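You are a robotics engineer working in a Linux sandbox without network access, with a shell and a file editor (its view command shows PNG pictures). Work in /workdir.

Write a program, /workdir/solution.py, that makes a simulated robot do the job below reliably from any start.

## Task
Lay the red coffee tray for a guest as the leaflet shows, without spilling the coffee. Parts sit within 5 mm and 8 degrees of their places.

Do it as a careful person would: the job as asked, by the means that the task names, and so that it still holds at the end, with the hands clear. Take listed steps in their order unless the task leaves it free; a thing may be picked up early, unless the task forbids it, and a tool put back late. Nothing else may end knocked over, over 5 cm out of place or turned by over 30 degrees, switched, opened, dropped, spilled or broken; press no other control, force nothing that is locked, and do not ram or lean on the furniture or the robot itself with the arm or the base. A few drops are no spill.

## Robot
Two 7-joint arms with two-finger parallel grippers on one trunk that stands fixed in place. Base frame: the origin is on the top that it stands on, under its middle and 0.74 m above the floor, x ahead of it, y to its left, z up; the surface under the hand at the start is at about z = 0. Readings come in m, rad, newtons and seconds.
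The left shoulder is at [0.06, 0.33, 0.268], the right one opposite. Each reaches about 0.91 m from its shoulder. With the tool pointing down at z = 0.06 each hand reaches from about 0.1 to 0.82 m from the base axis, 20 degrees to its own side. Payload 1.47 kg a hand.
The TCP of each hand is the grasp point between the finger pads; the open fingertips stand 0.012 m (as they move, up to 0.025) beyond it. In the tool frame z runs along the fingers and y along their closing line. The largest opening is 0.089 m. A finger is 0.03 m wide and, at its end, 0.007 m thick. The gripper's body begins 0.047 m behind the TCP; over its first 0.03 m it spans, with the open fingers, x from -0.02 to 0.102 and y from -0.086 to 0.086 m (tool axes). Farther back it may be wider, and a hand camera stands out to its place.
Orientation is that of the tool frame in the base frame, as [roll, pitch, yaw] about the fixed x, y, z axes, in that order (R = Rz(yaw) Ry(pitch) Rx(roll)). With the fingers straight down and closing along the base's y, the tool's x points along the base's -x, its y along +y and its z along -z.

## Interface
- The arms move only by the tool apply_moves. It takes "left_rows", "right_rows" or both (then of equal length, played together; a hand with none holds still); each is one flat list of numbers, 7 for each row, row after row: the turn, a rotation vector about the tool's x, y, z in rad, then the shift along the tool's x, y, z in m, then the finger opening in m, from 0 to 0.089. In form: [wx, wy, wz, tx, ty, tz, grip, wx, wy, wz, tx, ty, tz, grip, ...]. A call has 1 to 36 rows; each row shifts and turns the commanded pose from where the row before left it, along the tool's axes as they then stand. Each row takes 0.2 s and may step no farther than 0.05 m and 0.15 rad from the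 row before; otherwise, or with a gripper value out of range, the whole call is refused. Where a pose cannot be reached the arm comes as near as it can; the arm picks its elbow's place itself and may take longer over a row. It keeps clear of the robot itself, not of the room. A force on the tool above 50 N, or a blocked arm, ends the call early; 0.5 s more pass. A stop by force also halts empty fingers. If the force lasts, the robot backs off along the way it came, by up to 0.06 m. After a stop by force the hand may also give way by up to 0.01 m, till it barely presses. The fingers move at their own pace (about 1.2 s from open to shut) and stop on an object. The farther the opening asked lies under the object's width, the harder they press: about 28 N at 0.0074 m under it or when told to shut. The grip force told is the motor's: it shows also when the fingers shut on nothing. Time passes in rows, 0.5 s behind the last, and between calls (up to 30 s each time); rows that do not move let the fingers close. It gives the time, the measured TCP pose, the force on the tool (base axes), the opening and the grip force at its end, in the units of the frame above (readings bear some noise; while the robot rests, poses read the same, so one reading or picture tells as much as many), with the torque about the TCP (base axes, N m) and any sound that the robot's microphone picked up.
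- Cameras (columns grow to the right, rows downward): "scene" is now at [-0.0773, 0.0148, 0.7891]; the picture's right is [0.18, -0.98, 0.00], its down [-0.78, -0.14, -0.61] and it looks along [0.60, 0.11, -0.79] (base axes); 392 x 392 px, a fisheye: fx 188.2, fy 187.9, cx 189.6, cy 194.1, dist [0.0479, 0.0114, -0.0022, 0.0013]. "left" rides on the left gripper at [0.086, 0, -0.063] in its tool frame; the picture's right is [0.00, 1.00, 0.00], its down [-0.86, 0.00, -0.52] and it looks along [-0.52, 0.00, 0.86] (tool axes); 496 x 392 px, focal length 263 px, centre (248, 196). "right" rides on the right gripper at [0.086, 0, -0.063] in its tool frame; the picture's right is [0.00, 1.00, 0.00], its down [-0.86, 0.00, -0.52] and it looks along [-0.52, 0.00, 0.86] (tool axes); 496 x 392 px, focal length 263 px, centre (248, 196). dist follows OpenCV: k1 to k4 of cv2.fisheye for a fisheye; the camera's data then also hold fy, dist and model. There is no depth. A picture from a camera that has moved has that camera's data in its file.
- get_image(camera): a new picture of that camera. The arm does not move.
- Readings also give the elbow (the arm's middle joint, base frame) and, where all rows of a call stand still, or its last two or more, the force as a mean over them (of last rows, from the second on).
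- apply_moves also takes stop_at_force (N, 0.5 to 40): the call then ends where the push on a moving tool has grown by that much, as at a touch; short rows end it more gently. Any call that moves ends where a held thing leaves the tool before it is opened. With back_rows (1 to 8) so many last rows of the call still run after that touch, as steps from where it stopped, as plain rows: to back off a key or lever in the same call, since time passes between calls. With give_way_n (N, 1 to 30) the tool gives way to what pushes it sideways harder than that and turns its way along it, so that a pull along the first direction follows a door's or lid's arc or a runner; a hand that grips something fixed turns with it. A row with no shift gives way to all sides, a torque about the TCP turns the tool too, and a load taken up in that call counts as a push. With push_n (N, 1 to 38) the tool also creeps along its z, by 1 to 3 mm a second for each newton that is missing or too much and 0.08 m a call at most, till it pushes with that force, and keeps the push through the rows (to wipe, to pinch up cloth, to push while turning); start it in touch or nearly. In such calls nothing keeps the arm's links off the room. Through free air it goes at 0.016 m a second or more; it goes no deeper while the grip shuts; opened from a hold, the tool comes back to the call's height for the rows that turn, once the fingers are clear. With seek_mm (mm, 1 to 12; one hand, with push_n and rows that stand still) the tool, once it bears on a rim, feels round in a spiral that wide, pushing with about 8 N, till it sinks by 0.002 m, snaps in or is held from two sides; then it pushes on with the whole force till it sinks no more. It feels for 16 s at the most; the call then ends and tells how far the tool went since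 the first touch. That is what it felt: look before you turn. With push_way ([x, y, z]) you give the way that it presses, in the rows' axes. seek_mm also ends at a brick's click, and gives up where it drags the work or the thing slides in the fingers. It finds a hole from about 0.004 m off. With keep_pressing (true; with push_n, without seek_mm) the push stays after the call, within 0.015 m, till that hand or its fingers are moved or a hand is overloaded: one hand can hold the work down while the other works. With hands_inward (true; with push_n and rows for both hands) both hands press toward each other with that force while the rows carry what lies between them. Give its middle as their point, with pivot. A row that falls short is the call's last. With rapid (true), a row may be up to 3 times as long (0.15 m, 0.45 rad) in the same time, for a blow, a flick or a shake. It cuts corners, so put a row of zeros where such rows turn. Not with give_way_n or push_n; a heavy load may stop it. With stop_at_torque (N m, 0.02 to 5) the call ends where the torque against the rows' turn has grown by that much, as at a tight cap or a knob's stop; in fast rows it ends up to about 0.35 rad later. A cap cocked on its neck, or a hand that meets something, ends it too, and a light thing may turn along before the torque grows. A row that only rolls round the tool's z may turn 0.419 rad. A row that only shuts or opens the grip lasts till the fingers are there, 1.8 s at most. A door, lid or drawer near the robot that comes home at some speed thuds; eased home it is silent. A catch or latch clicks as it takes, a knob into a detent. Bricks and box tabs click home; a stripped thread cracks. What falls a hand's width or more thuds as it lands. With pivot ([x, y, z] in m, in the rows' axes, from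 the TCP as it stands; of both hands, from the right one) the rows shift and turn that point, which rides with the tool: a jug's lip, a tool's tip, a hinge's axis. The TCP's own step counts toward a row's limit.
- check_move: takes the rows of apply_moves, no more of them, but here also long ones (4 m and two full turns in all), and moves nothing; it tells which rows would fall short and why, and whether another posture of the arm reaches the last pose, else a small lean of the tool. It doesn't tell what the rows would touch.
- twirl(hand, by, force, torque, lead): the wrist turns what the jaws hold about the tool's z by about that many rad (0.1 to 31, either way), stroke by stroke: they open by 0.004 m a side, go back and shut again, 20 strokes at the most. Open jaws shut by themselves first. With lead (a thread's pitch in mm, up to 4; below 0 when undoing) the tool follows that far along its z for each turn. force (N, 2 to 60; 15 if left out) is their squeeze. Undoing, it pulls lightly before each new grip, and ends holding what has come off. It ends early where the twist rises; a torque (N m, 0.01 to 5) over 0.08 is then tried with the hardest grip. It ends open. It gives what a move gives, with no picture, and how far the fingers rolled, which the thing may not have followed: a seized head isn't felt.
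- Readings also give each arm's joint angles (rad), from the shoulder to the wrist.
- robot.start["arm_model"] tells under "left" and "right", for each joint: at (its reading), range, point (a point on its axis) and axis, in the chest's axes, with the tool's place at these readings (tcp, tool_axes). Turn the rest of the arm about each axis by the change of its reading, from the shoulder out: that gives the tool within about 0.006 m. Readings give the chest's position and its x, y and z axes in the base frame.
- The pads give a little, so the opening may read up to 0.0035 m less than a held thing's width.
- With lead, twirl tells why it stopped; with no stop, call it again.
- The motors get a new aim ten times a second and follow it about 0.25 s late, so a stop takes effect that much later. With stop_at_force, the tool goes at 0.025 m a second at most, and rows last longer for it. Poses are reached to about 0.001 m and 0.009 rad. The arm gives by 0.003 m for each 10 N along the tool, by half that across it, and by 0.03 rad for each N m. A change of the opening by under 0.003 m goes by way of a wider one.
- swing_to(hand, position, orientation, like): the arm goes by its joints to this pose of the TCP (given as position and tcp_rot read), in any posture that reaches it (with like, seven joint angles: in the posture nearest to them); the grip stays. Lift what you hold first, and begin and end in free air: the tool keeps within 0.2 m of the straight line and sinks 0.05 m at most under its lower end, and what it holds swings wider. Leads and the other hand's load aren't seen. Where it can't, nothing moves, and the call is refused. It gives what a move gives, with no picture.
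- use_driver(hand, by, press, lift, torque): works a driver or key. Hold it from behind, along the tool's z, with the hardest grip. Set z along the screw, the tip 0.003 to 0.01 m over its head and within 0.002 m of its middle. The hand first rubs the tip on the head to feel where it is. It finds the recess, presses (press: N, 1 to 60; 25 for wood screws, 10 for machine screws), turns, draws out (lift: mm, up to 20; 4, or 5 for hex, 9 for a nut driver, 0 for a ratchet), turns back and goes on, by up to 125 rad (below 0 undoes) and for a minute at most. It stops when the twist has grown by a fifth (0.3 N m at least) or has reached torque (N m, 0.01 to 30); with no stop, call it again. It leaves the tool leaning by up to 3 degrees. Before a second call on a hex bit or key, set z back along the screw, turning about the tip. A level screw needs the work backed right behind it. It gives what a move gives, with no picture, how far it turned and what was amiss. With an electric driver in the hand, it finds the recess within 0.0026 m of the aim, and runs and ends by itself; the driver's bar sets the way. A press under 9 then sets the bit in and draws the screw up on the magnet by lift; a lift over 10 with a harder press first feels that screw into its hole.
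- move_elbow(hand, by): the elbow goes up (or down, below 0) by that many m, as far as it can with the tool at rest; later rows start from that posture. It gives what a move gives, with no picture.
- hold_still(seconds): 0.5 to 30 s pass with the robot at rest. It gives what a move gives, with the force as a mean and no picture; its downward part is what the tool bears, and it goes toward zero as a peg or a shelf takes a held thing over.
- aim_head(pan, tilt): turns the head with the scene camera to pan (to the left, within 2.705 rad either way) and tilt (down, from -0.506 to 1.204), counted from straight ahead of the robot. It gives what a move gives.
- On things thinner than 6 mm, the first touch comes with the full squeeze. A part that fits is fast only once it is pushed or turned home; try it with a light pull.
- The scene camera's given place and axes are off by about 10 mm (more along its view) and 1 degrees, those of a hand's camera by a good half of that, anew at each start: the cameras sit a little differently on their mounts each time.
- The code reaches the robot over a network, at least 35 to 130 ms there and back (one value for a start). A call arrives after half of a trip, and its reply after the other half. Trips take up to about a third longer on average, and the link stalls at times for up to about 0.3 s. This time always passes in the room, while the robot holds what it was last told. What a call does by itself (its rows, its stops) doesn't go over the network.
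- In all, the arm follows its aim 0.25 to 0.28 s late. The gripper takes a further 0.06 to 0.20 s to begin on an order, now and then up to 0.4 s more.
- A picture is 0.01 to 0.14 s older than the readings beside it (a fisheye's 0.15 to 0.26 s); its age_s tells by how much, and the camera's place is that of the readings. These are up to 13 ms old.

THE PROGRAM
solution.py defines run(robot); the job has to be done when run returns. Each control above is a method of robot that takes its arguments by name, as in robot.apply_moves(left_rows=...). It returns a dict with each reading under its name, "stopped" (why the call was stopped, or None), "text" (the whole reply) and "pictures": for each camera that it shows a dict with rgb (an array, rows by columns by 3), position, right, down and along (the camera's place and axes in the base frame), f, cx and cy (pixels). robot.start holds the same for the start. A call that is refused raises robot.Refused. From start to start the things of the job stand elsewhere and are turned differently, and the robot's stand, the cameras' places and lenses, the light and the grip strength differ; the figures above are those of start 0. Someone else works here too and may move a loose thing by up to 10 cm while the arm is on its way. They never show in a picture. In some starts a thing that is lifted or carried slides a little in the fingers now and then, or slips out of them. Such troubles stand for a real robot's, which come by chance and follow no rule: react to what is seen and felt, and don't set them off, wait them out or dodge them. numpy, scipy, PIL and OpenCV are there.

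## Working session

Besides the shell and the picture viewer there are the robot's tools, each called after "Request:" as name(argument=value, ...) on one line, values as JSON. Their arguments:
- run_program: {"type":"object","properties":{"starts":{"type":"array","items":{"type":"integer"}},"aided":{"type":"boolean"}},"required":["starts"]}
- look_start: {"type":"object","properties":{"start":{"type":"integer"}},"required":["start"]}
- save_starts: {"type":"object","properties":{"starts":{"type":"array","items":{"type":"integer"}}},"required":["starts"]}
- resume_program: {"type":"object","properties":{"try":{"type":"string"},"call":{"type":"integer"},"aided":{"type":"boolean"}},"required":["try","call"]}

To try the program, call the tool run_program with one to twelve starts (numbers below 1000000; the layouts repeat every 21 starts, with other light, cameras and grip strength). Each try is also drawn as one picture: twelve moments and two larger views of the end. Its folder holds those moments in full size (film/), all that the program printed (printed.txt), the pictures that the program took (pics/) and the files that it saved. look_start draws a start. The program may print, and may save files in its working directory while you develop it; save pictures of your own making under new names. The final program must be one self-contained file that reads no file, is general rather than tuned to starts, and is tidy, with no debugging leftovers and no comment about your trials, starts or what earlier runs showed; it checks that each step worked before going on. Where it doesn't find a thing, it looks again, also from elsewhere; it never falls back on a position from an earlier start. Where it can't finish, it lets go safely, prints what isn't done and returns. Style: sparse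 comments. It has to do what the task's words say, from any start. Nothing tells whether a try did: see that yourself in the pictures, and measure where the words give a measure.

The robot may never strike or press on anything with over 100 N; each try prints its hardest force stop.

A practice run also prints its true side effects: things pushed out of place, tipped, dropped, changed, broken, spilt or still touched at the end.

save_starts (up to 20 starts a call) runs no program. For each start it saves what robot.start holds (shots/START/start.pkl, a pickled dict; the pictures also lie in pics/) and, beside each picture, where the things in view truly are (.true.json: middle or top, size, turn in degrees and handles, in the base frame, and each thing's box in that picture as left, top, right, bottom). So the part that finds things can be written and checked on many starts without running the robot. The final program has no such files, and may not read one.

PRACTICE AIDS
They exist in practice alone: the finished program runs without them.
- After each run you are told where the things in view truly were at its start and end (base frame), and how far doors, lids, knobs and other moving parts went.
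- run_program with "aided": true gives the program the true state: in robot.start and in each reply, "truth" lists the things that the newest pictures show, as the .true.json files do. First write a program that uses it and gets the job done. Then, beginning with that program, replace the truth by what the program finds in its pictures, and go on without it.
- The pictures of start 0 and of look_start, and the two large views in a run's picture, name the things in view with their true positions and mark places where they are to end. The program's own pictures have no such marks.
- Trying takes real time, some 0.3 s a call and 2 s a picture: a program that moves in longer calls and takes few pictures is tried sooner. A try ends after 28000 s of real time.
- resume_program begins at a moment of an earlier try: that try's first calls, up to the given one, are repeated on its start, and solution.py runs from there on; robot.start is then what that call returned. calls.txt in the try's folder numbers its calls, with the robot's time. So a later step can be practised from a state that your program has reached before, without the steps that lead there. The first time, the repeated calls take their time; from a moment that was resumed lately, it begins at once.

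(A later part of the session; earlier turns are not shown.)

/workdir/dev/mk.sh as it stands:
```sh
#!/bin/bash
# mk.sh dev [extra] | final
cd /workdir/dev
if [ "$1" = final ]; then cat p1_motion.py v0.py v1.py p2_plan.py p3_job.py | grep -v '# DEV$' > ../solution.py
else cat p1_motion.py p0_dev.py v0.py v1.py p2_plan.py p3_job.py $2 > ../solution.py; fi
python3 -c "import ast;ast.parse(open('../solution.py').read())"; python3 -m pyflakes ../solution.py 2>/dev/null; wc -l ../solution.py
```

```bash
cd /workdir && cat dev/p1_motion.py
```

```text
"""Lays the red coffee tray as its leaflet shows: saucer, cup, milk pot, sugar pot, stirrer."""
from collections import namedtuple
from functools import partial

import cv2
import numpy as np
from scipy.spatial.transform import Rotation

UP = np.array([0.0, 0.0, 1.0])
FLOOR = 0.005
OPEN = 0.089

# The leaflet's view from above, in the tray's frame: x, y, height of the foot, turn.
PLACES = {
    "saucer": (-0.028, 0.018, FLOOR, 0.0),
    "cup": (-0.028, 0.018, FLOOR + 0.004, np.radians(-40)),
    "milk": (0.068, 0.056, FLOOR, 0.0),
    "sugar": (0.068, -0.012, FLOOR, 0.0),
    "stirrer": (0.0, -0.066, 0.019, 0.0),
}
# Turn after which a part looks the same again; 0 for a round one.
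PERIOD = {"saucer": 0.0, "cup": 2 * np.pi, "milk": 2 * np.pi, "sugar": 0.0, "stirrer": np.pi}
ROUND = {"saucer": (0.065, 0.020), "cup": (0.042, 0.069), "milk": (0.017, 0.048), "sugar": (0.017, 0.034)}
TRAYS = {"tray": (0.100, 0.090), "china tray": (0.100, 0.140), "sugar tray": (0.100, 0.100)}
RESTS = {"tray": -0.066, "sugar tray": -0.055}
LEAFLET = (0.21, 0.306, np.radians(30))  # half width, length of the face, lean


class Trouble(Exception):
    """The job cannot go on."""


class Halt(Trouble):
    """A move ended early."""


class Slip(Halt):
    """The part left the fingers."""


class Pose(namedtuple("Pose", "p R")):
    def __matmul__(self, other):
        return Pose(self.p + self.R @ other.p, self.R @ other.R)

    def inverse(self):
        return Pose(-self.R.T @ self.p, self.R.T)

    def out(self, points):
        return np.asarray(points) @ self.R.T + self.p

    def into(self, points):
        return (np.asarray(points) - self.p) @ self.R

    def shifted(self, by):
        return Pose(self.p + by, self.R)

    def at_height(self, z):
        return self.shifted(UP * (z - self.p[2]))

    def levelled(self):
        return flat(*self.p, self.yaw)

    @property
    def yaw(self):
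        return np.arctan2(self.R[1, 0], self.R[0, 0])

    @property
    def tilt(self):
        return np.arccos(np.clip(self.R[2, 2], -1, 1))


def rot(v):
    return cv2.Rodrigues(np.asarray(v, float))[0]


def rotvec(R):
    return Rotation.from_matrix(R).as_rotvec()


def unit(vectors):
    return vectors / np.sqrt(np.einsum("...i,...i", vectors, vectors))[..., None]


def flat(x, y, z=0.0, yaw=0.0):
    return Pose(np.array([x, y, z], float), rot(UP * yaw))


def pointing_down(yaw, lean=0.0):
    return rot(UP * yaw) @ np.diag([1.0, -1.0, -1.0]) @ rot([0, -lean, 0])


def wrap(angle, period=2 * np.pi):
    return (angle + period / 2) % period - period / 2 if period else 0.0 * angle


def circle(radius, z, n):
    a = np.arange(n) * 2 * np.pi / n
    return np.column_stack([radius * np.cos(a), radius * np.sin(a), np.full(n, z)])


def line(a, b, shares):
    turn = rotvec(b.R @ a.R.T)
    return [Pose(a.p + s * (b.p - a.p), rot(s * turn) @ a.R) for s in shares]


# ---------------------------------------------------------------- clearances

def tip(width):
    """How far the fingertips stand beyond the TCP at this opening."""
    return np.sqrt(0.055 ** 2 - (width / 2 - 0.009) ** 2) - 0.030


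def hand_shape(width):
    """Spheres (x, y, z, radius) in the tool frame that cover fingers, body and camera."""
    w, t = width / 2, tip(width)
    half = [(x, w + y, t - z, 0) for x in (-0.016, -0.008, 0, 0.008, 0.016)
            for y, z in ((0, 0), (0.007, 0), (0.012, 0.011), (0.012, 0.02), (0.012, 0.03), (0.017, 0.04))]
    half += [(x, w + y, t - z, 0) for x in (-0.012, 0.012)
             for y, z in ((0.025, 0.047), (0.034, 0.054), (0.042, 0.06), (0.05, 0.066))]
    half += [(x * s, y, z, 0) for s in (-1, 0, 1) for y in (0.0, 0.027, 0.053)
             for x, z in ((0.028, -0.048), (0.034, -0.09), (0.037, -0.14))]
    half += [(-0.056, 0.016, -0.083, 0), (-0.056, 0.016, -0.122, 0)]
    middle = [(0.09, 0, -0.074, 0.022), (0.06, 0, -0.105, 0.012), (0, 0, -0.19, 0.055), (0, 0, -0.25, 0.055)]
    return np.array(half + [(x, -y, z, r) for x, y, z, r in half] + middle)


def part_shape(name):
    if name == "stirrer":
        return np.column_stack([np.linspace(-0.07, 0.07, 15), np.zeros((15, 2))])
    radius, height = ROUND[name]
    foot = {"saucer": 0.033, "cup": 0.03}.get(name, radius)
    points = [circle(foot, 0, 12), circle(radius, height, 24), circle((foot + radius) / 2, height / 2, 16)]
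    return np.vstack(points + ([[0.067, 0, 0.045], [0.05, 0, 0.018]] if name == "cup" else []))


def outside(a, b):
    return np.hypot(np.maximum(a, 0), np.maximum(b, 0)) + np.minimum(np.maximum(a, b), 0)


def off_box(x, y, half_x, half_y, corner=0.0):
    return outside(abs(x) - half_x + corner, abs(y) - half_y + corner) - corner


def distance(points, things):
    """Distance of each point from the table, from what is behind the robot, and from the given things."""
    d = np.minimum(points[:, 2], points[:, 0] + 0.17)
    for name, pose in things.items():
        x, y, z = pose.into(points).T
        if name == "wall":
            d = np.minimum(d, y)
        if name in TRAYS:
            edge = off_box(x, y, *TRAYS[name], 0.015)
            d = np.minimum(d, np.minimum(outside(edge, z - FLOOR), outside(abs(edge + 0.004) - 0.004, z - 0.012)))
        if name in RESTS:
            d = np.minimum(d, outside(off_box(abs(x) - 0.035, y - RESTS[name], 0.004, 0.011), z - 0.026))
        if name == "tray":
            for part, radius in (("saucer", 0.037), ("milk", 0.02), ("sugar", 0.02)):
                ring = abs(np.hypot(x - PLACES[part][0], y - PLACES[part][1]) - radius) - 0.002
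                d = np.minimum(d, outside(ring, z - 0.009))
        if name in ROUND:
            d = np.minimum(d, outside(np.hypot(x, y) - ROUND[name][0], z - ROUND[name][1]))
        if name == "cup":
            d = np.minimum(d, outside(off_box(x - 0.05, y, 0.018, 0.007), z - 0.061))
        if name == "stirrer":
            d = np.minimum(d, outside(off_box(x, y, 0.07, 0.003), z - 0.002))
        if name == "leaflet":
            half, length, lean = LEAFLET
            face = np.maximum(x * np.cos(lean) + z * np.sin(lean), -x - 0.2)
            behind = np.hypot(np.maximum(abs(x + length * np.sin(lean)) - 0.01, 0), z - length * np.cos(lean))
            over = z - length * np.cos(lean) > np.maximum(x + length * np.sin(lean), 0) * np.tan(lean)
            d = np.minimum(d, outside(np.where(over, behind, face), abs(y) - half))
    return d


def gap(spheres, poses, things):
    points = np.vstack([pose.out(spheres[:, :3]) for pose in poses])
    radii = np.tile(spheres[:, 3], len(poses)) if spheres.shape[1] > 3 else 0.0
    return (distance(points, things) - radii).min()


# ---------------------------------------------------------------- arms

class Arm:
    def __init__(self, robot, hand):
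        self.robot, self.hand = robot, hand
        model = robot.start["arm_model"][hand]
        chest = np.array(robot.start["chest position"])
        self.at, self.range = np.array(model["at"]), np.array(model["range"])
        self.points, self.axes = np.array(model["point"]) + chest, unit(np.array(model["axis"]))
        self.tool = Pose(np.array(model["tcp"]) + chest, np.array(model["tool_axes"]).T)
        self.side = np.sign(self.points[0, 1])
        self.grip = OPEN
        self.bound = -0.27 * self.side  # y up to which the other hand, when parked, leaves room
        self.read(robot.start)
        self.aim = self.pose
        picture = robot.start["pictures"][hand]
        axes = np.column_stack([picture[key] for key in ("right", "down", "along")])
        self.mount = self.pose.inverse() @ Pose(np.array(picture["position"]), rot(rotvec(axes)))

    def read(self, reply):
        def get(key):
            return np.array(reply[f"{self.hand}_{key}"], float)
        self.pose = Pose(get("position"), Rotation.from_euler("xyz", get("tcp_rot")).as_matrix())
        self.joints, self.width = get("joint angles"), float(get("width"))
        trace(self, reply)  # DEV
        if reply.get("stopped"):
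            self.aim = self.pose
            raise (Slip if "left the tool" in reply["stopped"] else Halt)(reply["stopped"])

    def look(self):
        self.read(self.robot.hold_still(seconds=0.6))
        reply = self.robot.get_image(camera=self.hand)
        trace_shot(self, reply)  # DEV
        return View(reply["pictures"][self.hand], self)

    def forward(self, q):
        R, shift = np.eye(3), np.zeros(3)
        points, axes = np.empty((7, 3)), np.empty((7, 3))
        for i in range(7):
            points[i], axes[i] = R @ self.points[i] + shift, R @ self.axes[i]
            R = R @ rot(self.axes[i] * (q[i] - self.at[i]))
            shift = points[i] - R @ self.points[i]
        return points, axes, Pose(shift, R) @ self.tool

    def solve(self, pose, q, first=0):
        """Joints for the pose by least change from q, or None; joints before `first` stay."""
        q = np.array(q, float)
        for _ in range(30):
            points, axes, now = self.forward(q)
            miss = np.r_[pose.p - now.p, 0.3 * cv2.Rodrigues(pose.R @ now.R.T)[0].ravel()]
            if np.linalg.norm(miss) < 1e-3:
                return q
            J = np.vstack([np.cross(axes, now.p - points).T, 0.3 * axes.T])[:, first:]
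            step = J.T @ np.linalg.solve(J @ J.T + 1e-4 * np.eye(6), miss)
            q[first:] += step * min(1.0, 0.4 / abs(step).max())
        return None

    def bearing(self, point):
        return np.arctan2(*(point - self.points[0])[1::-1])

    def shoulder_angles(self, bearing, things):
        """Angles to try for the first joint. The shoulder's housing must not swing past a near leaflet corner."""
        sweep = circle(0.14, -0.03, 36) + self.points[0]
        if self.joints[0] < -0.5 and ("leaflet" not in things or distance(sweep, things).min() < 0):
            return -1.6, -1.2, -2.0, -2.4
        return max(bearing, 0.6) + np.array([0, 0.35, -0.25, -0.5, 0.7] if "leaflet" in things else [0, 0.35])

    def posture(self, pose, things):
        """Elbow-up joints for the pose, and their ease."""
        bearing = -self.side * self.bearing(pose.p - 0.25 * pose.R[:, 2])
        easiest = None, -1.0
        for first in self.shoulder_angles(bearing, things):
            q = np.array([first, 0.1 * np.cos(bearing - first), bearing - first, 1.8, 0.0, 1.3, 0.0])
            rest = self.forward(q)[2].R.T @ pose.R
            q[6] = -self.side * np.arctan2(rest[1, 0] - rest[0, 1], rest[0, 0] + rest[1, 1])
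            q = self.solve(pose, q, first=1)
            if q is not None:
                q[6] = wrap(q[6])
                easiest = max(easiest, (q, self.ease(q, things)), key=lambda pair: pair[1])
            if easiest[1] > 0.02:
                break
        return easiest

    def ease(self, q, things):
        """Above 0 where the posture is clear of things, joint limits and singular poses."""
        points, axes, tool = self.forward(q)
        shoulder, elbow, wrist = points[1], points[3], points[5]
        upper, inward = unit(points[2] - shoulder), -self.side * axes[1]
        spheres = [(*(shoulder + upper * s + inward * t), 0.052)
                   for s, t in ((0, 0.04), (0, 0.085), (0.05, 0.085), (0.1, 0.08), (0.14, 0.06), (0.14, 0), (0.2, 0))]
        spheres += [(*(elbow + (wrist - elbow) * s), 0.075) for s in (0.0, 0.25, 0.5, 0.75, 1.0)]
        spheres += [(*(elbow + (wrist - elbow) * s + self.side * axes[3] * 0.04), 0.06) for s in (0.0, 0.25, 0.5)]
        spheres = np.array(spheres)
        room = (distance(spheres[:, :3], things) - spheres[:, 3]).min()
        room = min(room, *(self.side * (point[1] - self.bound) for point in (wrist, tool.p)))
        limits = np.minimum(q - self.range[:, 0], self.range[:, 1] - q).min() - 0.12
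        return min(room, 0.1 * limits, 0.1 * (q[3] - 0.6), 0.1 * (q[5] - 0.15))

    def manages(self, q, poses, things):
        """Whether the arm gets from q through the poses in straight moves."""
        for pose in poses:
            q = self.solve(pose, q)
            if q is None or self.ease(q, things) < 0.002:
                return False
        return True

    def swing(self, pose, q):
        angles = Rotation.from_matrix(pose.R).as_euler("xyz")
        try:
            reply = self.robot.swing_to(hand=self.hand, position=pose.p.tolist(),
                                        orientation=angles.tolist(), like=q.tolist())
        except self.robot.Refused as why:
            raise Halt(f"the {self.hand} arm finds no way: {why}")
        self.aim = pose
        self.read(reply)

    def play(self, poses, **options):
        """Runs through the poses, a row each."""
        rows = []
        for pose in poses:
            step = self.aim.inverse() @ pose
            rows += [float(v) for v in (*rotvec(step.R), *step.p, self.grip)]
            self.aim = pose
        self.read(self.robot.apply_moves(**{f"{self.hand}_rows": rows}, **options))

    def follow(self, path, step):
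        """Runs along path(shares), starting and ending each call softly."""
        probes = path(np.linspace(0, 1, 21))
        strides = [a.inverse() @ b for a, b in zip(probes, probes[1:])]
        rows = 32 * max(max(np.linalg.norm(s.p) / step, np.linalg.norm(rotvec(s.R)) / 0.14, 1e-3) for s in strides)
        calls = int(np.ceil(rows / 36))
        soft = (1 - np.cos(np.linspace(0, np.pi, int(np.ceil(rows / calls)) + 1)[1:])) / 2
        for call in range(calls):
            self.play(path((call + soft) / calls))

    def move(self, pose, step=0.04):
        self.follow(partial(line, self.aim, pose), step)

    def feel(self, pose, force, step=0.003):
        """A slow straight move that ends at a touch; true where it touched something."""
        rows = min(int(np.linalg.norm(pose.p - self.aim.p) / step) + 2, 36)
        try:
            self.play(line(self.aim, pose, np.linspace(0, 1, rows + 1)[1:]), stop_at_force=force)
        except Slip:
            raise
        except Halt:
            return True
        return False

    def set_grip(self, width):
        self.grip = width
        self.play([self.aim])

    def settle(self, pose, point=(0.0, 0.0, 0.0)):
        """Brings a point of the tool to where it lies in the pose; returns what the aim had to add."""
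        for gain in (0.8, 0.6, 0.4):
            miss = pose.out(point) - self.pose.out(point)
            if np.linalg.norm(miss * [1, 1, 0.5]) < 0.0006:
                break
            self.play([self.aim.shifted(gain * np.clip(miss, -0.005, 0.005))])
        return self.aim.p - pose.p
```

```bash
cd /workdir && cat dev/v0.py dev/v1.py
```

```text
# ---------------------------------------------------------------- pictures

class View:
    """A hand camera's picture as red, green, blue and blueness, set so that the table is grey and about 1."""

    def __init__(self, picture, arm):
        self.arm, self.tool = arm, arm.pose
        self.f, self.centre = picture["f"], np.array([picture["cx"], picture["cy"]]) - 0.5
        rgb = cv2.GaussianBlur(np.asarray(picture["rgb"], np.float32), (0, 0), 0.6) + 2
        dull = rgb[(rgb.max(2) < 1.5 * rgb.min(2)) & (rgb.min(2) > 35)]
        rgb /= np.median(dull, 0) if len(dull) else 100
        self.channels = np.dstack([rgb, np.maximum(rgb[..., 2] - np.maximum(rgb[..., 0], rgb[..., 1]), 0)])
        self.free = np.zeros(rgb.shape[:2], np.uint8)
        self.free[3:-30, 3:-3] = 1
        shape = hand_shape(arm.width)[:, :3]
        for side in (1, -1):
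            finger = shape[(shape[:, 1] * side > 0) & (shape[:, 2] > -0.045)]
            hull = cv2.convexHull(self.pixels(self.tool.out(finger)).astype(np.int32))
            cv2.fillConvexPoly(self.free, hull, 0)
            cv2.polylines(self.free, [hull], True, 0, 5)

    @property
    def eye(self):
        return self.tool @ self.arm.mount

    def pixels(self, points):
        p = self.eye.into(points)
        return (self.centre + self.f * p[..., :2] / np.maximum(p[..., 2:], 0.01)).astype(np.float32)

    def colours(self, pixels):
        return cv2.remap(self.channels, np.float32(pixels), None, cv2.INTER_LINEAR, borderMode=cv2.BORDER_REPLICATE)

    def shows(self, pixels):
        column, row = np.moveaxis(np.clip(pixels + 0.5, 0, np.array(self.free.shape[::-1]) - 1).astype(int), -1, 0)
        return self.free[row, column] > 0


class Wire:
    """A curve on a thing, drawn as a tube. Its outer (+1) or inner (-1) side, or both, show as an edge.

    `colour` weighs the channels in which the tube exceeds what lies beside it;
    `clear` is the contrast that counts as plain to see."""

    def __init__(self, points, radius, sides, colour, clear):
        self.points, self.radius, self.sides, self.clear = np.array(points, float), radius, sides, clear
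        self.colour, self.along = np.float32(colour), np.gradient(self.points, axis=0, edge_order=2)

    def contrast(self, view, at, across, radius, span):
        """At pixels `at`; across is a unit step there, radius and span are counted in such steps."""
        product = 1.0
        for side in self.sides:
            depths = np.maximum(radius - span, 0 if len(self.sides) > 1 else -span), radius + span
            inner, outer = (view.colours(at + across * (side * depth)) for depth in depths)
            product = product * np.maximum((inner - outer) @ self.colour, 0)
        return product ** (1 / len(self.sides)) / self.clear

    def edges(self, view, pose, reach, others):
        """For each point: whether it is in sight, the offset to its edge in pixels, the edge's contrast,
        and how that offset follows small motions of the thing and of the camera on its mount."""
        points, eye = pose.out(self.points), view.eye
        rays = eye.p - points
        seen = view.shows(view.pixels(points))
        if others:
            probes = points + unit(rays) * np.arange(0.006, 0.1, 0.006)[:, None, None]
            seen &= distance(probes.reshape(-1, 3), others).reshape(len(probes), -1).min(0) > 0.001
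        found = np.zeros((len(points), 15))
        if not seen.any():
            return found
        points, across = points[seen], unit(np.cross(self.along[seen] @ pose.R.T, rays[seen]))
        size = eye.into(points)[:, 2:] / view.f
        at = view.pixels(points)
        step = (view.pixels(points + across * size) - at)[:, None]
        radius = np.maximum(self.radius / size, 0.9 * (len(self.sides) - 1))[..., None]
        offsets = np.arange(-2 * reach - 1, 2 * reach + 1.1, 0.5)
        c = self.contrast(view, at[:, None] + step * offsets[:, None], step, radius, 0.75)
        peak = (c[:, 1:-1] >= c[:, :-2]) & (c[:, 1:-1] > c[:, 2:])
        worth = peak * np.sqrt(c[:, 1:-1]) * np.exp(-0.5 * (offsets[1:-1] / reach) ** 2)
        i, k = np.arange(len(c)), worth.argmax(1) + 1
        a, b, d = c[i, k - 1], c[i, k], c[i, k + 1]
        offset = offsets[k] + np.clip(0.25 * (a - d) / np.minimum(a - 2 * b + d, -1e-9), -0.25, 0.25)
        slopes = np.hstack([across, np.cross(points - pose.p, across),
                            -across @ view.tool.R, -np.cross(points - eye.p, across) @ view.tool.R]) / size
        found[seen] = np.column_stack([np.ones(len(c)), offset, b * peak[i, k - 1], slopes])
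        return found


def outline(half_x, half_y, corner, z, n):
    """A rounded rectangle, anticlockwise."""
    arc = circle(corner, z, 40)
    loop = np.vstack([arc[10 * k + np.arange(11) - 40] + [sx * (half_x - corner), sy * (half_y - corner), 0]
                      for k, (sx, sy) in enumerate(((1, 1), (-1, 1), (-1, -1), (1, -1)))])
    return spaced(np.vstack([loop, loop[:1]]), n + 1)[:-1]


def spaced(points, n):
    points = np.array(points, float)
    run = np.r_[0, np.cumsum(np.linalg.norm(np.diff(points, axis=0), axis=1))]
    return np.column_stack([np.interp(np.linspace(0, run[-1], n), run, column) for column in points.T])


def twist(pose, by):
    return Pose(pose.p + by[:3], rot(by[3:6]) @ pose.R)


class Fit(namedtuple("Fit", "pose seen met")):
    """A pose, the share of the thing's points that are in sight, and the share of those that lie on an edge."""

    @property
    def worth(self):
        return self.seen * self.met + 0.2 * (1 - self.seen)


def fit(wires, views, pose, leeway, others=None, reaches=(3, 2, 1.5, 1, 1, 1), arm=None):
    """Moves the pose onto the edges in the views, and the camera mount of `arm` too where one is given."""
    spread = np.r_[leeway, [0.005 if arm else 0] * 3, [0.01 if arm else 0] * 3]
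    gone = np.zeros(12)
    for reach in reaches:
        found = np.vstack([wire.edges(view, pose, reach, others) for view in views for wire in wires])
        offset, weight, slopes = found[:, 1], np.clip(2 * found[:, 2] - 0.5, 0, 1), found[:, 3:] * spread
        step = np.zeros(12)
        for scale in (reach, reach / 2, reach / 2):
            trust = 0.5 * weight / (1 + ((offset - slopes @ step) / scale) ** 2)
            step = np.linalg.solve(slopes.T * trust @ slopes + np.eye(12), slopes.T * trust @ offset - gone)
        gone += step
        pose = twist(pose, (step * spread)[:6])
        if arm:
            arm.mount = twist(arm.mount, (step * spread)[6:])
    seen, met = (column.reshape(len(views), -1).sum(0) for column in (found[:, 0], weight * (abs(offset) < 0.9)))
    return Fit(pose, np.mean(seen > 0), (met / np.maximum(seen, 1)).sum() / max((seen > 0).sum(), 1))


# ---------------------------------------------------------------- finding things

def spouted(first, last, n):
    a = np.radians(np.linspace(first, last, n))
    r = 0.01506 + 0.0037 * np.exp(-(a / 0.37) ** 2)
    return np.column_stack([r * np.cos(a), r * np.sin(a), np.full(n, 0.0481)])


def on_page(points):
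    u, v = np.array(points)[:, :2].T
    return np.column_stack([-v * np.sin(LEAFLET[2]), u, v * np.cos(LEAFLET[2])])


LIGHT, DARK, PALE, BIRCH = (0.25, 0.4, 0.35, 0), (-0.3, -0.4, -0.3, 0), (0, 0.3, 0.7, 0), (0.5, 0.7, -0.2, 0)
RED, YELLOW, BLUE, WALNUT = (0.5, -1, 0, 0), (0, 1, -1, 0), (0, 0, 0, 1), (-1, 0, 0, 0)
OUTER, BOTH = (1,), (1, -1)
# The first wire finds a thing; the others tell its turn and add to the fit.
WIRES = {
    "tray": [Wire(outline(0.093, 0.083, 0.011, 0.0075, 96), 0.0072, OUTER, RED, 0.2)] + [
        Wire(circle(radius, 0.0086, n) + [*PLACES[part][:2], 0], 0.0016, BOTH, YELLOW, 0.12)
        for part, radius, n in (("saucer", 0.0372, 48), ("milk", 0.0201, 28), ("sugar", 0.0201, 28))],
    "china tray": [Wire(outline(0.0938, 0.1338, 0.011, 0.0077, 96), 0.007, OUTER, YELLOW, 0.06)],
    "sugar tray": [Wire(outline(0.0938, 0.0938, 0.011, 0.0077, 96), 0.007, OUTER, YELLOW, 0.06)] + [
        Wire(spaced([[x, -0.066, 0.02], [x, -0.044, 0.02]], 12), 0.005, BOTH, WALNUT, 0.2) for x in (-0.035, 0.035)],
    "leaflet": [Wire(on_page(outline(0.0456, 0.041, 0.008, 0, 64) + [0.1526, 0.0683, 0]), 0, OUTER, DARK, 0.2),
                Wire(on_page(spaced([[-0.2, 0.004], [0.2, 0.004]], 32)), 0, OUTER, LIGHT, 0.1)],
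    "wall": [Wire(spaced([[0.2, 0, 0], [0.63, 0, 0]], 60), 0, OUTER, PALE, 0.1)],
    "saucer": [Wire(circle(0.0636, 0.0195, 96), 0.001, OUTER, PALE, 0.12),
               Wire(circle(0.029, 0.0069, 24), 0.0006, BOTH, DARK, 0.04)],
    "cup": [Wire(circle(0.0392, 0.0682, 96), 0.0025, BOTH, PALE, 0.1),
            Wire(spaced([[0.046, 0, 0.0576], [0.051, 0, 0.0586], [0.056, 0, 0.057], [0.063, 0, 0.049]], 16),
                 0.0065, BOTH, PALE, 0.1)],
    "milk": [Wire(spouted(45, 315, 48), 0.0009, BOTH, LIGHT, 0.07),
             Wire(spouted(-41, 41, 20), 0.0009, BOTH, LIGHT, 0.07)],
    "sugar": [Wire(circle(0.0159, 0.0337, 48), 0.0011, BOTH, BLUE, 0.05)],
    "stirrer": [Wire(spaced([[-0.066, 0, 0.0015], [0.066, 0, 0.0015]], 36), 0.003, BOTH, BIRCH, 0.06)] + [
        Wire(spaced([[x, -0.02 * x, 0.0015], [x, 0.02 * x, 0.0015]], 12), 0, OUTER, BIRCH, 0.06) for x in (-0.07, 0.07)],
}
TABLE = ((0.25, -0.58), (0.66, 0.6))
# Grid step, heights of the foot, and turns in degrees at which the first wire is tried; then turns to add.
SEARCH = {
    "tray": (0.008, [0], range(0, 180, 6), range(0, 360, 90)),
    "china tray": (0.008, [0], range(0, 180, 5), [0]),
    "sugar tray": (0.008, [0], range(0, 90, 6), range(0, 360, 90)),
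    "leaflet": (0.004, [0], range(-9, 10, 3), [0]),
    "wall": (0.004, [0], [0], [0]),
    "saucer": (0.004, [FLOOR], [0], [0]),
    "cup": (0.003, [FLOOR], [0], range(0, 360, 3)),
    "milk": (0.002, [0, FLOOR], [0], range(0, 360, 5)),
    "sugar": (0.002, [0, FLOOR], [0], [0]),
    "stirrer": (0.004, [0.003, 0.018], range(0, 180, 3), [0]),
}
# Tilt in degrees that the pictures cannot tell from level.
LEVEL = {"saucer": 1.5, "cup": 3, "milk": 4.5, "sugar": 4.5, "stirrer": 3}


def scores(wires, view, poses, span, every=1):
    """For rows of x, y, z and turn: the share of the wires' points in sight, and the contrast that they meet."""
    result = np.zeros((len(poses), 2))
    for first in range(0, len(poses), 8000):
        part = poses[first:first + 8000]
        cos, sin = np.cos(part[:, 3:]), np.sin(part[:, 3:])
        for wire in wires:
            points, along = (np.dstack([cos * x - sin * y, sin * x + cos * y, 0 * cos + z])
                             for x, y, z in (wire.points[every // 2::every].T, wire.along[every // 2::every].T))
            points += part[:, None, :3]
            across = unit(np.cross(along, view.eye.p - points))
            at = view.pixels(points)
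            step, seen = (view.pixels(points + 0.001 * across) - at) * 1000, view.shows(at)
            contrast = wire.contrast(view, at, step, wire.radius, span)
            result[first:first + 8000] += np.column_stack([seen.sum(1), (seen * contrast / (contrast + 2)).sum(1)])
    return result * every / sum(len(wire.points) for wire in wires)


def candidates(name, views, area):
    step, heights, turns, _ = SEARCH[name]
    axes = [np.arange(low, high, step) for low, high in zip(*area)] + [heights, np.radians(turns)]
    poses = np.stack(np.meshgrid(*axes), -1).reshape(-1, 4)
    wires = WIRES[name] if name == "stirrer" else WIRES[name][:1]
    middle, every = wires[0].points.mean(0), 12 if name == "stirrer" else len(wires[0].points) // 12
    kept = []
    for view in views:
        near = poses[view.shows(view.pixels(poses[:, :3] + middle))]
        seen, met = scores(wires, view, near, 0.8 * step, every).T
        kept.append(near[np.argsort(-met / (seen + 0.3))[:3000]])
    poses = np.unique(np.vstack(kept), axis=0)
    if not len(poses):
        return []
    each = [scores(wires, view, poses, 0.8 * step, 2) for view in views]
    found = []
    for tally, count in [(sum(each), 5)] + [(tally, 1) for tally in each]:
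        worth = tally[:, 1] / (tally[:, 0] + 0.5)
        for _ in range(count):
            top = poses[worth.argmax()]
            worth[np.hypot(*(poses - top)[:, :2].T) < 0.015] = 0
            if all(np.hypot(*(top - other)[:2]) > 0.004 for other in found):
                found.append(top)
    return [flat(*row) for row in found]


def best(fits):
    return max(fits, key=lambda each: each.worth)


def leeway(name, tilt=0.0):
    """How far each of x, y, z, roll, pitch and yaw is expected to be off."""
    height = 0.001 if name == "stirrer" else 0.004 * (name in PLACES)
    return [0.01, 0.01, height, tilt, tilt, 0.1 * bool(PERIOD.get(name, 1))]


def variants(name):
    """The steps that leave a thing's first wire much the same: its turns, or shifts along the stirrer."""
    if name == "stirrer":
        return [flat(x, 0) for x in np.arange(-0.07, 0.071, 0.002)]
    return [flat(0, 0, 0, turn) for turn in np.radians(SEARCH[name][3])]


def identify(name, views, pose, others):
    """Fits the thing from a rough place, trying its variants. A part is taken as level unless it plainly tilts."""
    wires, steps, tilt = WIRES[name], variants(name), 0.06 * (name in PLACES)
    pose = fit(wires[:1] if len(steps) > 1 else wires, views, pose, leeway(name, tilt), others, (5, 3, 2, 1.5)).pose
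    poses = [pose @ step for step in steps]
    if len(poses) > 1:
        rows = np.array([[*each.p, each.yaw] for each in poses])
        rows[:, :2] += wires[0].points[0, 2] * pose.R[:2, 2]
        telling, span = wires if name == "stirrer" else wires[1:], 0.0012 if name == "milk" else 0.002
        seen, met = sum(scores(telling, view, rows, span) for view in views).T
        worth = met / (seen + 0.3)
        peak = worth >= np.maximum(np.maximum(np.roll(worth, 1), np.roll(worth, -1)), 0.7 * worth.max())
        poses = [poses[i] for i in np.argsort(-worth * peak)[:min(peak.sum(), 8)]]
    found = best(fit(wires, views, each, leeway(name, tilt), others) for each in poses)
    if tilt and found.pose.tilt < np.radians(LEVEL[name]):
        return fit(wires, views, found.pose.levelled(), leeway(name), others)
    return found


def find(name, views, others, area=TABLE):
    """The likely poses of the thing, best first."""
    found = []
    for each in sorted((identify(name, views, pose, others) for pose in candidates(name, views, area)),
                       key=lambda each: -each.worth):
        fresh = all(np.linalg.norm(each.pose.p - other.pose.p) > 0.01 for other in found)
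        printed = name in PLACES and (abs(others["leaflet"].into(each.pose.p)[:2] + [0.1, 0]) < [0.108, 0.21]).all()
        if each.worth > 0.5 and fresh and not printed:
            found.append(each)
    return found


def saucer_slide(view):
    """How far the held saucer has slid out of the fingers, told by how much more than usual it droops."""
    out = unit(view.tool.R[:, 2] * [1, 1, 0])
    guesses = [Pose(view.tool.p + 0.066 * out - UP * (0.024 + 0.08 * droop), rot(np.cross(UP, out) * droop))
               for droop in np.radians(np.arange(10, 32, 2))]
    found = best(fit(WIRES["saucer"], [view], guess, [0.003] * 3 + [0.04, 0.04, 0], None, (5, 3, 2, 1.5, 1, 1))
                 for guess in guesses)
    dbg(f"    hang tilt {np.degrees(found.pose.tilt):.1f} met {found.met:.2f} true", LOG["truth"].get("saucer", {}).get("tilt"))  # DEV
    return 0.042 * (found.pose.tilt - np.radians(13)) if found.met > 0.5 else 0.0


def fit_mount(arm, views, trays):
    """Fits the mount of the arm's camera on the red tray, from rough poses of it; returns the tray's pose, or None."""
    given, tries = arm.mount, []
    for tray in trays:
        for depth in (-0.012, 0.012):
            arm.mount = given.shifted(depth * given.R[:, 2])
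            found = fit(WIRES["tray"], views, tray, leeway("tray"), None, (8, 6, 4, 3, 2, 1.5, 1, 1), arm)
            LOG.setdefault("mounts", []).append(found)  # DEV
            if found.seen > 0.6 and found.met > 0.6:
                tries.append((found.worth, found.pose, arm.mount))
    _, tray, arm.mount = max(tries + [(0, None, given)], key=lambda each: each[0])
    return tray
```

```bash
cd /workdir && cat dev/p2_plan.py dev/p0_dev.py dev/sumr.py dev/stats.py dev/show.sh
```

```text
# ---------------------------------------------------------------- planning

# Opening to come with, opening to let go, width of the part where it is held, height of the fingertips over its foot.
Jaws = namedtuple("Jaws", "wide loose held tips")
JAWS = {
    "saucer": Jaws(0.017, 0.018, 0.005, 0.010),
    "cup": Jaws(OPEN, OPEN, 0.083, 0.041),
    "milk": Jaws(0.054, 0.046, 0.0335, 0.021),
    "sugar": Jaws(0.054, 0.046, 0.0335, 0.012),
    "stirrer": Jaws(0.02, 0.014, 0.006, -0.004),
}
PINCH = np.radians(43)
DROOP = 0.034  # how far the saucer's free side may come to hang
# The part goes along route(shares) in the air, and from there down to `end`; `joints` are those for the grasp.
Plan = namedtuple("Plan", "arm joints grasp route end")


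def grasps(name, lying):
    """Tool poses in the part's frame; those of one list can stand in for each other by the part's symmetry."""
    turns = np.radians(np.arange(0, 360, 10))
    reach = tip(JAWS[name].held)
    if name == "saucer":
        along, across = -np.array([np.cos(PINCH), 0, np.sin(PINCH)]), np.array([-np.sin(PINCH), 0, np.cos(PINCH)])
        p = np.array([0.064, 0, 0.0185]) + along * (0.012 - reach) + across * 0.003
        rolls = [np.column_stack([np.cross(y, along), y, along]) for y in (across, -across)]
        return [[flat(0, 0, 0, a) @ Pose(p, R) for a in turns] for R in rolls]
    if name == "stirrer":
        tips = 0.0005 if lying else JAWS[name].tips
        leans = [rot([roll, 0, 0]) @ pointing_down(0) for roll in np.radians([0, 12, -12])]
        return [[flat(0, 0, 0, a) @ Pose(np.array([x, 0, 0.001]) - R[:, 2] * (reach + tips - 0.001), R)
                 for a in (0, np.pi) for R in leans] for x in (0, 0.008, -0.008, 0.03, -0.03, 0.055, -0.055)]
    poses = [Pose(UP * (JAWS[name].tips + reach), pointing_down(a)) for a in turns]
    if name == "sugar":
        return [poses[::2]]
    return [[g] for g in poses if name == "milk" or abs(g.R[0, 1]) < 0.55]


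def awkwardness(name, grasp, end):
    """Of a finger near the handle or the spout, and of a stirrer held off its middle or laid askew."""
    if name == "stirrer":
        return 15 * abs(grasp.p[0]) + end.tilt
    facing = abs(grasp.R[0, 1]) if PERIOD[name] else 0.0
    return 0.3 * facing + 0.7 * (facing > 0.72)


def backed_off(name, pose):
    return pose.shifted(-0.022 * pose.R[:, 2]) if name == "saucer" else pose


def overlap(name):
    """How far the fingers reach down beside the part."""
    return 0.007 if name == "stirrer" else ROUND[name][1] - JAWS[name].tips


def room(name, pose, width, things):
    """Above 0 where the hand fits at this grasp; 1 where it has plenty of room."""
    shape, poses = hand_shape(width), [pose, backed_off(name, pose)]
    fingers = shape[:, 2] > -0.047
    if name in ("saucer", "stirrer"):
        near = (gap(shape[fingers], [p.shifted(UP * 0.005) for p in poses], things) - 0.002) / 0.004
    else:
        near = gap(shape[fingers], poses, things) / 0.01
    return min(near, gap(shape[~fingers], poses, things) / 0.012, 1.0)


def arc(start, end, turn, bend, z, shares):
    middle = (start.p + end.p) / 2 + bend * np.cross(UP, unit((end.p - start.p) * [1, 1, 0] + 1e-6))
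    return [flat(*((1 - s) ** 2 * start.p + 2 * s * (1 - s) * middle + s ** 2 * end.p)[:2], z, start.yaw + s * turn)
            for s in shares]


def lowest_route(name, arm, joints, grasp, start, end, things):
    """The lowest way, straight or bent round things, that hand, arm and part have room for; and its extra height."""
    droop = DROOP * (name == "saucer")
    part = np.pad(part_shape(name) - UP * droop, ((0, 0), (0, 1)))
    hand = hand_shape(JAWS[name].held)
    load = np.vstack([part, np.column_stack([grasp.out(hand[:, :3]), hand[:, 3]])]) - [0, 0, 0.01, 0]
    lowest = max(start.p[2], end.p[2]) + max(droop + 0.016, overlap(name) + 0.003)
    short = wrap(end.yaw - start.yaw)

    def manages(route, things):
        poses = line(start, route([0])[0], (0.5, 1)) + route(np.linspace(0, 1, 18)) + [end]
        return arm.manages(joints, [pose @ grasp for pose in poses], things)

    bends = (0, 0.1, -0.1, 0.2, -0.2, 0.3, -0.3)
    for turn in (short, short - np.copysign(2 * np.pi, short)):
        ways = [bend for bend in bends if manages(partial(arc, start, end, turn, bend, lowest + 0.02), things)]
        for z in lowest + np.arange(0, 0.12, 0.008):
            for bend in ways:
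                route = partial(arc, start, end, turn, bend, z)
                poses = route(np.linspace(0, 1, 36))
                on_table = max(pose.p[0] for pose in poses) <= max(start.p[0], end.p[0], 0.6) + 0.005
                if on_table and gap(load, poses, things) > 0.004 and manages(route, things):
                    return route, z - lowest
    return None, None


def plan(name, arms, start, goal, things):
    """The handiest way for one arm to take the part from start to goal, or None."""
    def rate(arm, pose, space):
        joints, ease = arm.posture(pose, things) if space > 0 else (None, -1.0)
        return min(space, ease / 0.02), joints

    options, lying = [], name == "stirrer" and start.p[2] < 0.014
    for group in grasps(name, lying):
        picks = [(g, room(name, start @ g, JAWS[name].wide, things)) for g in group if not lying or g.R[2, 2] < -0.99]
        places = [(goal @ g, room(name, goal @ g, JAWS[name].loose, things)) for g in group]
        for arm in arms:
            ends = [(place, *rate(arm, place, space)) for place, space in places]
            ends = [end for end in ends if end[1] > 0]
            for g, space in picks if ends else []:
                first, q0 = rate(arm, start @ g, space)
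                for place, last, q1 in ends if first > 0 else []:
                    end = place @ g.inverse()
                    worth = min(first, last) + 0.1 * (first + last) - awkwardness(name, g, end)
                    worth -= 0.03 * abs(q1 - q0).sum() + 0.02 * max(abs(q0[6]), abs(q1[6]))
                    options.append((worth, arm, q0, g, end))
    chosen, merit = None, -np.inf
    for worth, arm, joints, grasp, end in sorted(options, key=lambda option: -option[0])[:40]:
        if worth <= merit:
            break
        route, extra_height = lowest_route(name, arm, joints, grasp, start, end, things)
        if route and worth - 4 * extra_height > merit:
            chosen, merit = Plan(arm, joints, grasp, route, end), worth - 4 * extra_height
    chosen and dbg("plan", name, chosen.arm.hand, len(options), round(merit, 2), np.round(chosen.route.args[2:], 3), chosen.joints.round(2), chosen.grasp.p.round(3))  # DEV
    return chosen


def plan_in_two(name, arms, start, goal, things):
    """The first half of a way by a free spot on the table, where the part can be taken anew."""
    spots = [flat(x, y, 0, start.yaw + turn) for x in (0.36, 0.46, 0.56) for y in np.arange(-0.4, 0.45, 0.05)
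             for turn in (0, 1.5, -1.5)]
    spots = [spot for spot in spots if gap(part_shape(name), [spot.shifted(UP * 0.015)], things) > 0.014]
    for spot in sorted(spots, key=lambda spot: np.linalg.norm(spot.p - start.p))[:12]:
        first = plan(name, arms, start, spot, things)
        if first and plan(name, arms, first.end, goal, things):
            return first
    return None


# dev helpers
import pickle, sys, time
LOG = {"shots": [], "truth": {}, "lines": []}
NAMES = {"coffee tray": "tray", "guest saucer": "saucer", "guest cup": "cup", "little milk pot": "milk", "little sugar pot": "sugar",
         "birch stirrer": "stirrer", "china tray": "china tray", "sugar tray": "sugar tray", "coffee service leaflet": "leaflet"}
np.set_printoptions(precision=4, suppress=True, linewidth=200)
def note_truth(reply):
    for t in reply.get("truth") or []:
        if t["name"] in NAMES:
            LOG["truth"][NAMES[t["name"]]] = t
def true_pose(name, t=None):
    t = t or LOG["truth"].get(name)
    if t is None: return None
    c, yaw = np.array(t["centre"]), np.radians(t["yaw"])
    if name == "leaflet":
        return flat(c[0], c[1], 0, yaw - np.pi / 2) @ flat(0.0965, 0)
    p = flat(c[0], c[1], c[2] - t["size"][2] / 2, yaw)
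    return p @ flat(-0.0125, 0) if name == "cup" else p
def dbg(*a):
    LOG["lines"].append(" ".join(str(x) for x in a))
def trace(arm, reply):
    note_truth(reply)
    if not hasattr(arm, "aim"): return
    f = sys._getframe(2); who = []
    while f and len(who) < 3: who.append(f.f_code.co_name); f = f.f_back
    held = LOG.get("now"); t = LOG["truth"].get(held)
    extra = [l for l in reply["text"].split("\n") if "sound" in l or "hear" in l or "micro" in l]
    dbg(f"{reply['t']:6.1f} {arm.hand[0]} {'<'.join(who):38s} p{arm.pose.p} e{((arm.pose.p - arm.aim.p) * 1000).round(1)} q{arm.joints.round(2)} F{np.array(reply[arm.hand + '_wrist_force'])} w{arm.width} g{reply[arm.hand + '_grasp_force']}",
        (t["centre"], t["yaw"], t["tilt"]) if t else "", (reply.get("stopped") or "")[:150], *extra)
def trace_shot(arm, reply):
    note_truth(reply)
    f = sys._getframe(2); who = []
    while f and len(who) < 3: who.append(f.f_code.co_name); f = f.f_back
    tag = str(LOG.get("now")) + " " + "<".join(who)
    LOG["shots"].append(dict(tag=tag, hand=arm.hand, p=arm.pose.p, R=arm.pose.R, width=arm.width, mount=tuple(arm.mount), truth=dict(LOG["truth"])))
    dbg(f"       picture {len(LOG['shots']) - 1} {tag}")
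def finish():
    pickle.dump(LOG["shots"], open("shots.pkl", "wb"))
    open("log.txt", "w").write("\n".join(LOG["lines"]) + "\n")
def report(name, found, what):
    if found is None: return dbg("   ", what, name, None)
    t = true_pose(name); e = ""
    if t is not None:
        e = f"err {((found.pose.p - t.p) * 1000).round(1)} {np.degrees(wrap(found.pose.yaw - t.yaw, PERIOD.get(name, np.pi if name == 'china tray' else 2 * np.pi))):.1f} true tilt {LOG['truth'][name]['tilt']}"
    dbg(f"    {what} {name} p{found.pose.p} yaw {np.degrees(found.pose.yaw):.1f} tilt {np.degrees(found.pose.tilt):.1f} seen {found.seen:.2f} met {found.met:.2f}", e)
"""compact summary of dev runs: sumr.py <run prefix>"""
import sys,glob,re,pickle,numpy as np
sys.path.insert(0,'/workdir/dev')
from h import build
g=build('p1_motion.py','p0_dev.py')
for pre in sys.argv[1:]:
  for d in sorted(glob.glob(f'/workdir/runs/{pre}*'),key=lambda d:(d.split('_start')[0],int(d.split('start')[1]))):
    try: L=open(d+'/log.txt').read().split('\n')
    except FileNotFoundError: print(d,'no log',open(d+'/printed.txt').read()[-1500:]); continue
    S=pickle.load(open(d+'/shots.pkl','rb'))
    print('==',d.split('/')[-1],'|',open(d+'/printed.txt').read().strip().replace('\n',' / ')[:900])
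    print('   plans:',' '.join(f"{l.split()[1]}:{l.split()[2][0]}{l.split()[4]}" for l in L if l.startswith('plan')))
    T=S[-1]['truth'] if S else None
    if T:
        tray=g['true_pose']('tray',T['tray']); s=''
        for n,pl in g['PLACES'].items():
            o=(tray@g['flat'](*pl)).inverse()@g['true_pose'](n,T[n])
            s+=f" {n} {np.hypot(*o.p[:2])*1000:.1f}/z{o.p[2]*1000:.0f}/{np.degrees(g['wrap'](o.yaw,g['PERIOD'][n])):.0f}/t{T[n]['tilt']}"
        print('   true:',s)
    for l in L:
        w=l.split()
        if not w: continue
        m=re.search(r'seen ([\d.]+) met ([\d.]+)(?: err \[(.*?)\] (\S+))?',l)
        if m and w[0] in('locate','still','inspect','survey','calibrate'):
            seen,met=float(m[1]),float(m[2]); e=np.array(m[3].split(),float) if m[3] else np.zeros(3); ye=float(m[4] or 0)
            if w[0]=='still': odd=seen>(0.12 if w[1]=='tray' else 0.6) and (met<(0.75 if w[1]=='stirrer' else 0.36) or np.linalg.norm(e)>(2.2 if w[1]=='tray' else 4.5))
            elif w[0]=='survey': odd=np.linalg.norm(e)>5 or abs(ye)>8 or met<0.7
            else: odd=np.linalg.norm(e)>2.3 or abs(ye)>3.5 or met<0.7 or seen<0.53
            if odd: print('   ?',re.sub(' +',' ',l)[:170])
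        elif w[0] in ('tight','again','hang'): print('   .',re.sub(' +',' ',l)[:150])
        elif w[0]=='off' and 'tilt' not in l:
            v=np.array(re.findall(r'-?[\d.]+',l.split(None,2)[2]),float)
            if 2.6<np.linalg.norm(v[:3])<20 or np.linalg.norm(v[:3])<20 and abs(v[3:]).max()>3.6: print('   ?',re.sub(' +',' ',l))
        elif 'F[' in l:
            F=np.array(re.search(r'F\[(.*?)\]',l)[1].split(),float)
            if np.linalg.norm(F)>9 or 'stopped' in l and 'put' not in w[2] or 'left the tool' in l or 'sound' in l or 'hear' in l: print('   !',re.sub(' +',' ',re.sub(r'q\[.*?\]','',l))[:260])
import glob,re,sys,numpy as np,collections
T=collections.defaultdict(lambda:([],[]))
for pre in sys.argv[1:]:
  for f in glob.glob(f'/workdir/runs/{pre}*/log.txt'):
    for l in open(f):
        m=re.match(r'\s+(locate|inspect|still) (.*?) p\[.*tilt ([\d.]+) seen ([\d.]+) met ([\d.]+) err \[(.*?)\] (\S+) true tilt (\d+)',l)
        if m:
            e=np.array(m[6].split(),float); seen,met=float(m[4]),float(m[5])
            if seen<(0.12 if (m[1],m[2])==('still','tray') else 0.6 if m[1]=='still' else 0.5): continue
            T[m[1],m[2]][int(np.linalg.norm(e)>6)].append((met,float(m[3]),int(m[8]),np.hypot(*e[:2]),e[2]))
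for k in sorted(T):
    a,b=map(np.array,T[k])
    print(k,len(a),'true low',np.sort(a[:,0])[:6],'false high',np.sort(b[:,0])[::-1][:6] if len(b) else '', '| xy max',np.sort(a[:,3])[-3:].round(1),'z',np.sort(abs(a[:,4]))[-3:],'false tilts',np.sort(a[a[:,2]<2,1])[-3:])
#!/bin/bash
# show.sh run from to : compact log between two times
grep -v picture /workdir/runs/$1/log.txt | sed -e 's/  */ /g' -e 's/play<//' -e 's/follow<//' | awk -v a=$2 -v b=$3 '{if ($1+0>0) t=$1+0; if (t>=a && t<=b) print}' | cut -c1-${4:-210}
```

```bash
cd /workdir && dev/mk.sh dev && python3 dev/sumr.py 021 | grep -v again | cut -c1-250
```

```text
1205 ../solution.py
== 021_start26 | The tray is laid.
   plans: saucer:r0.81 cup:l1.13 milk:r1.08 sugar:l0.89 stirrer:l0.71
   true:  saucer 0.6/z-0/-0/t0 cup 0.9/z0/0/t0 milk 0.2/z0/0/t0 sugar 1.4/z-0/-0/t0 stirrer 0.8/z0/0/t0
   . tight travel right -0.054 [ 0.5 -0.15 0.3 ]
   . tight travel right -0.017 [ 0.4541 -0.3207 0.1486]
   .  hang tilt 12.0 met 0.76 true 12
```

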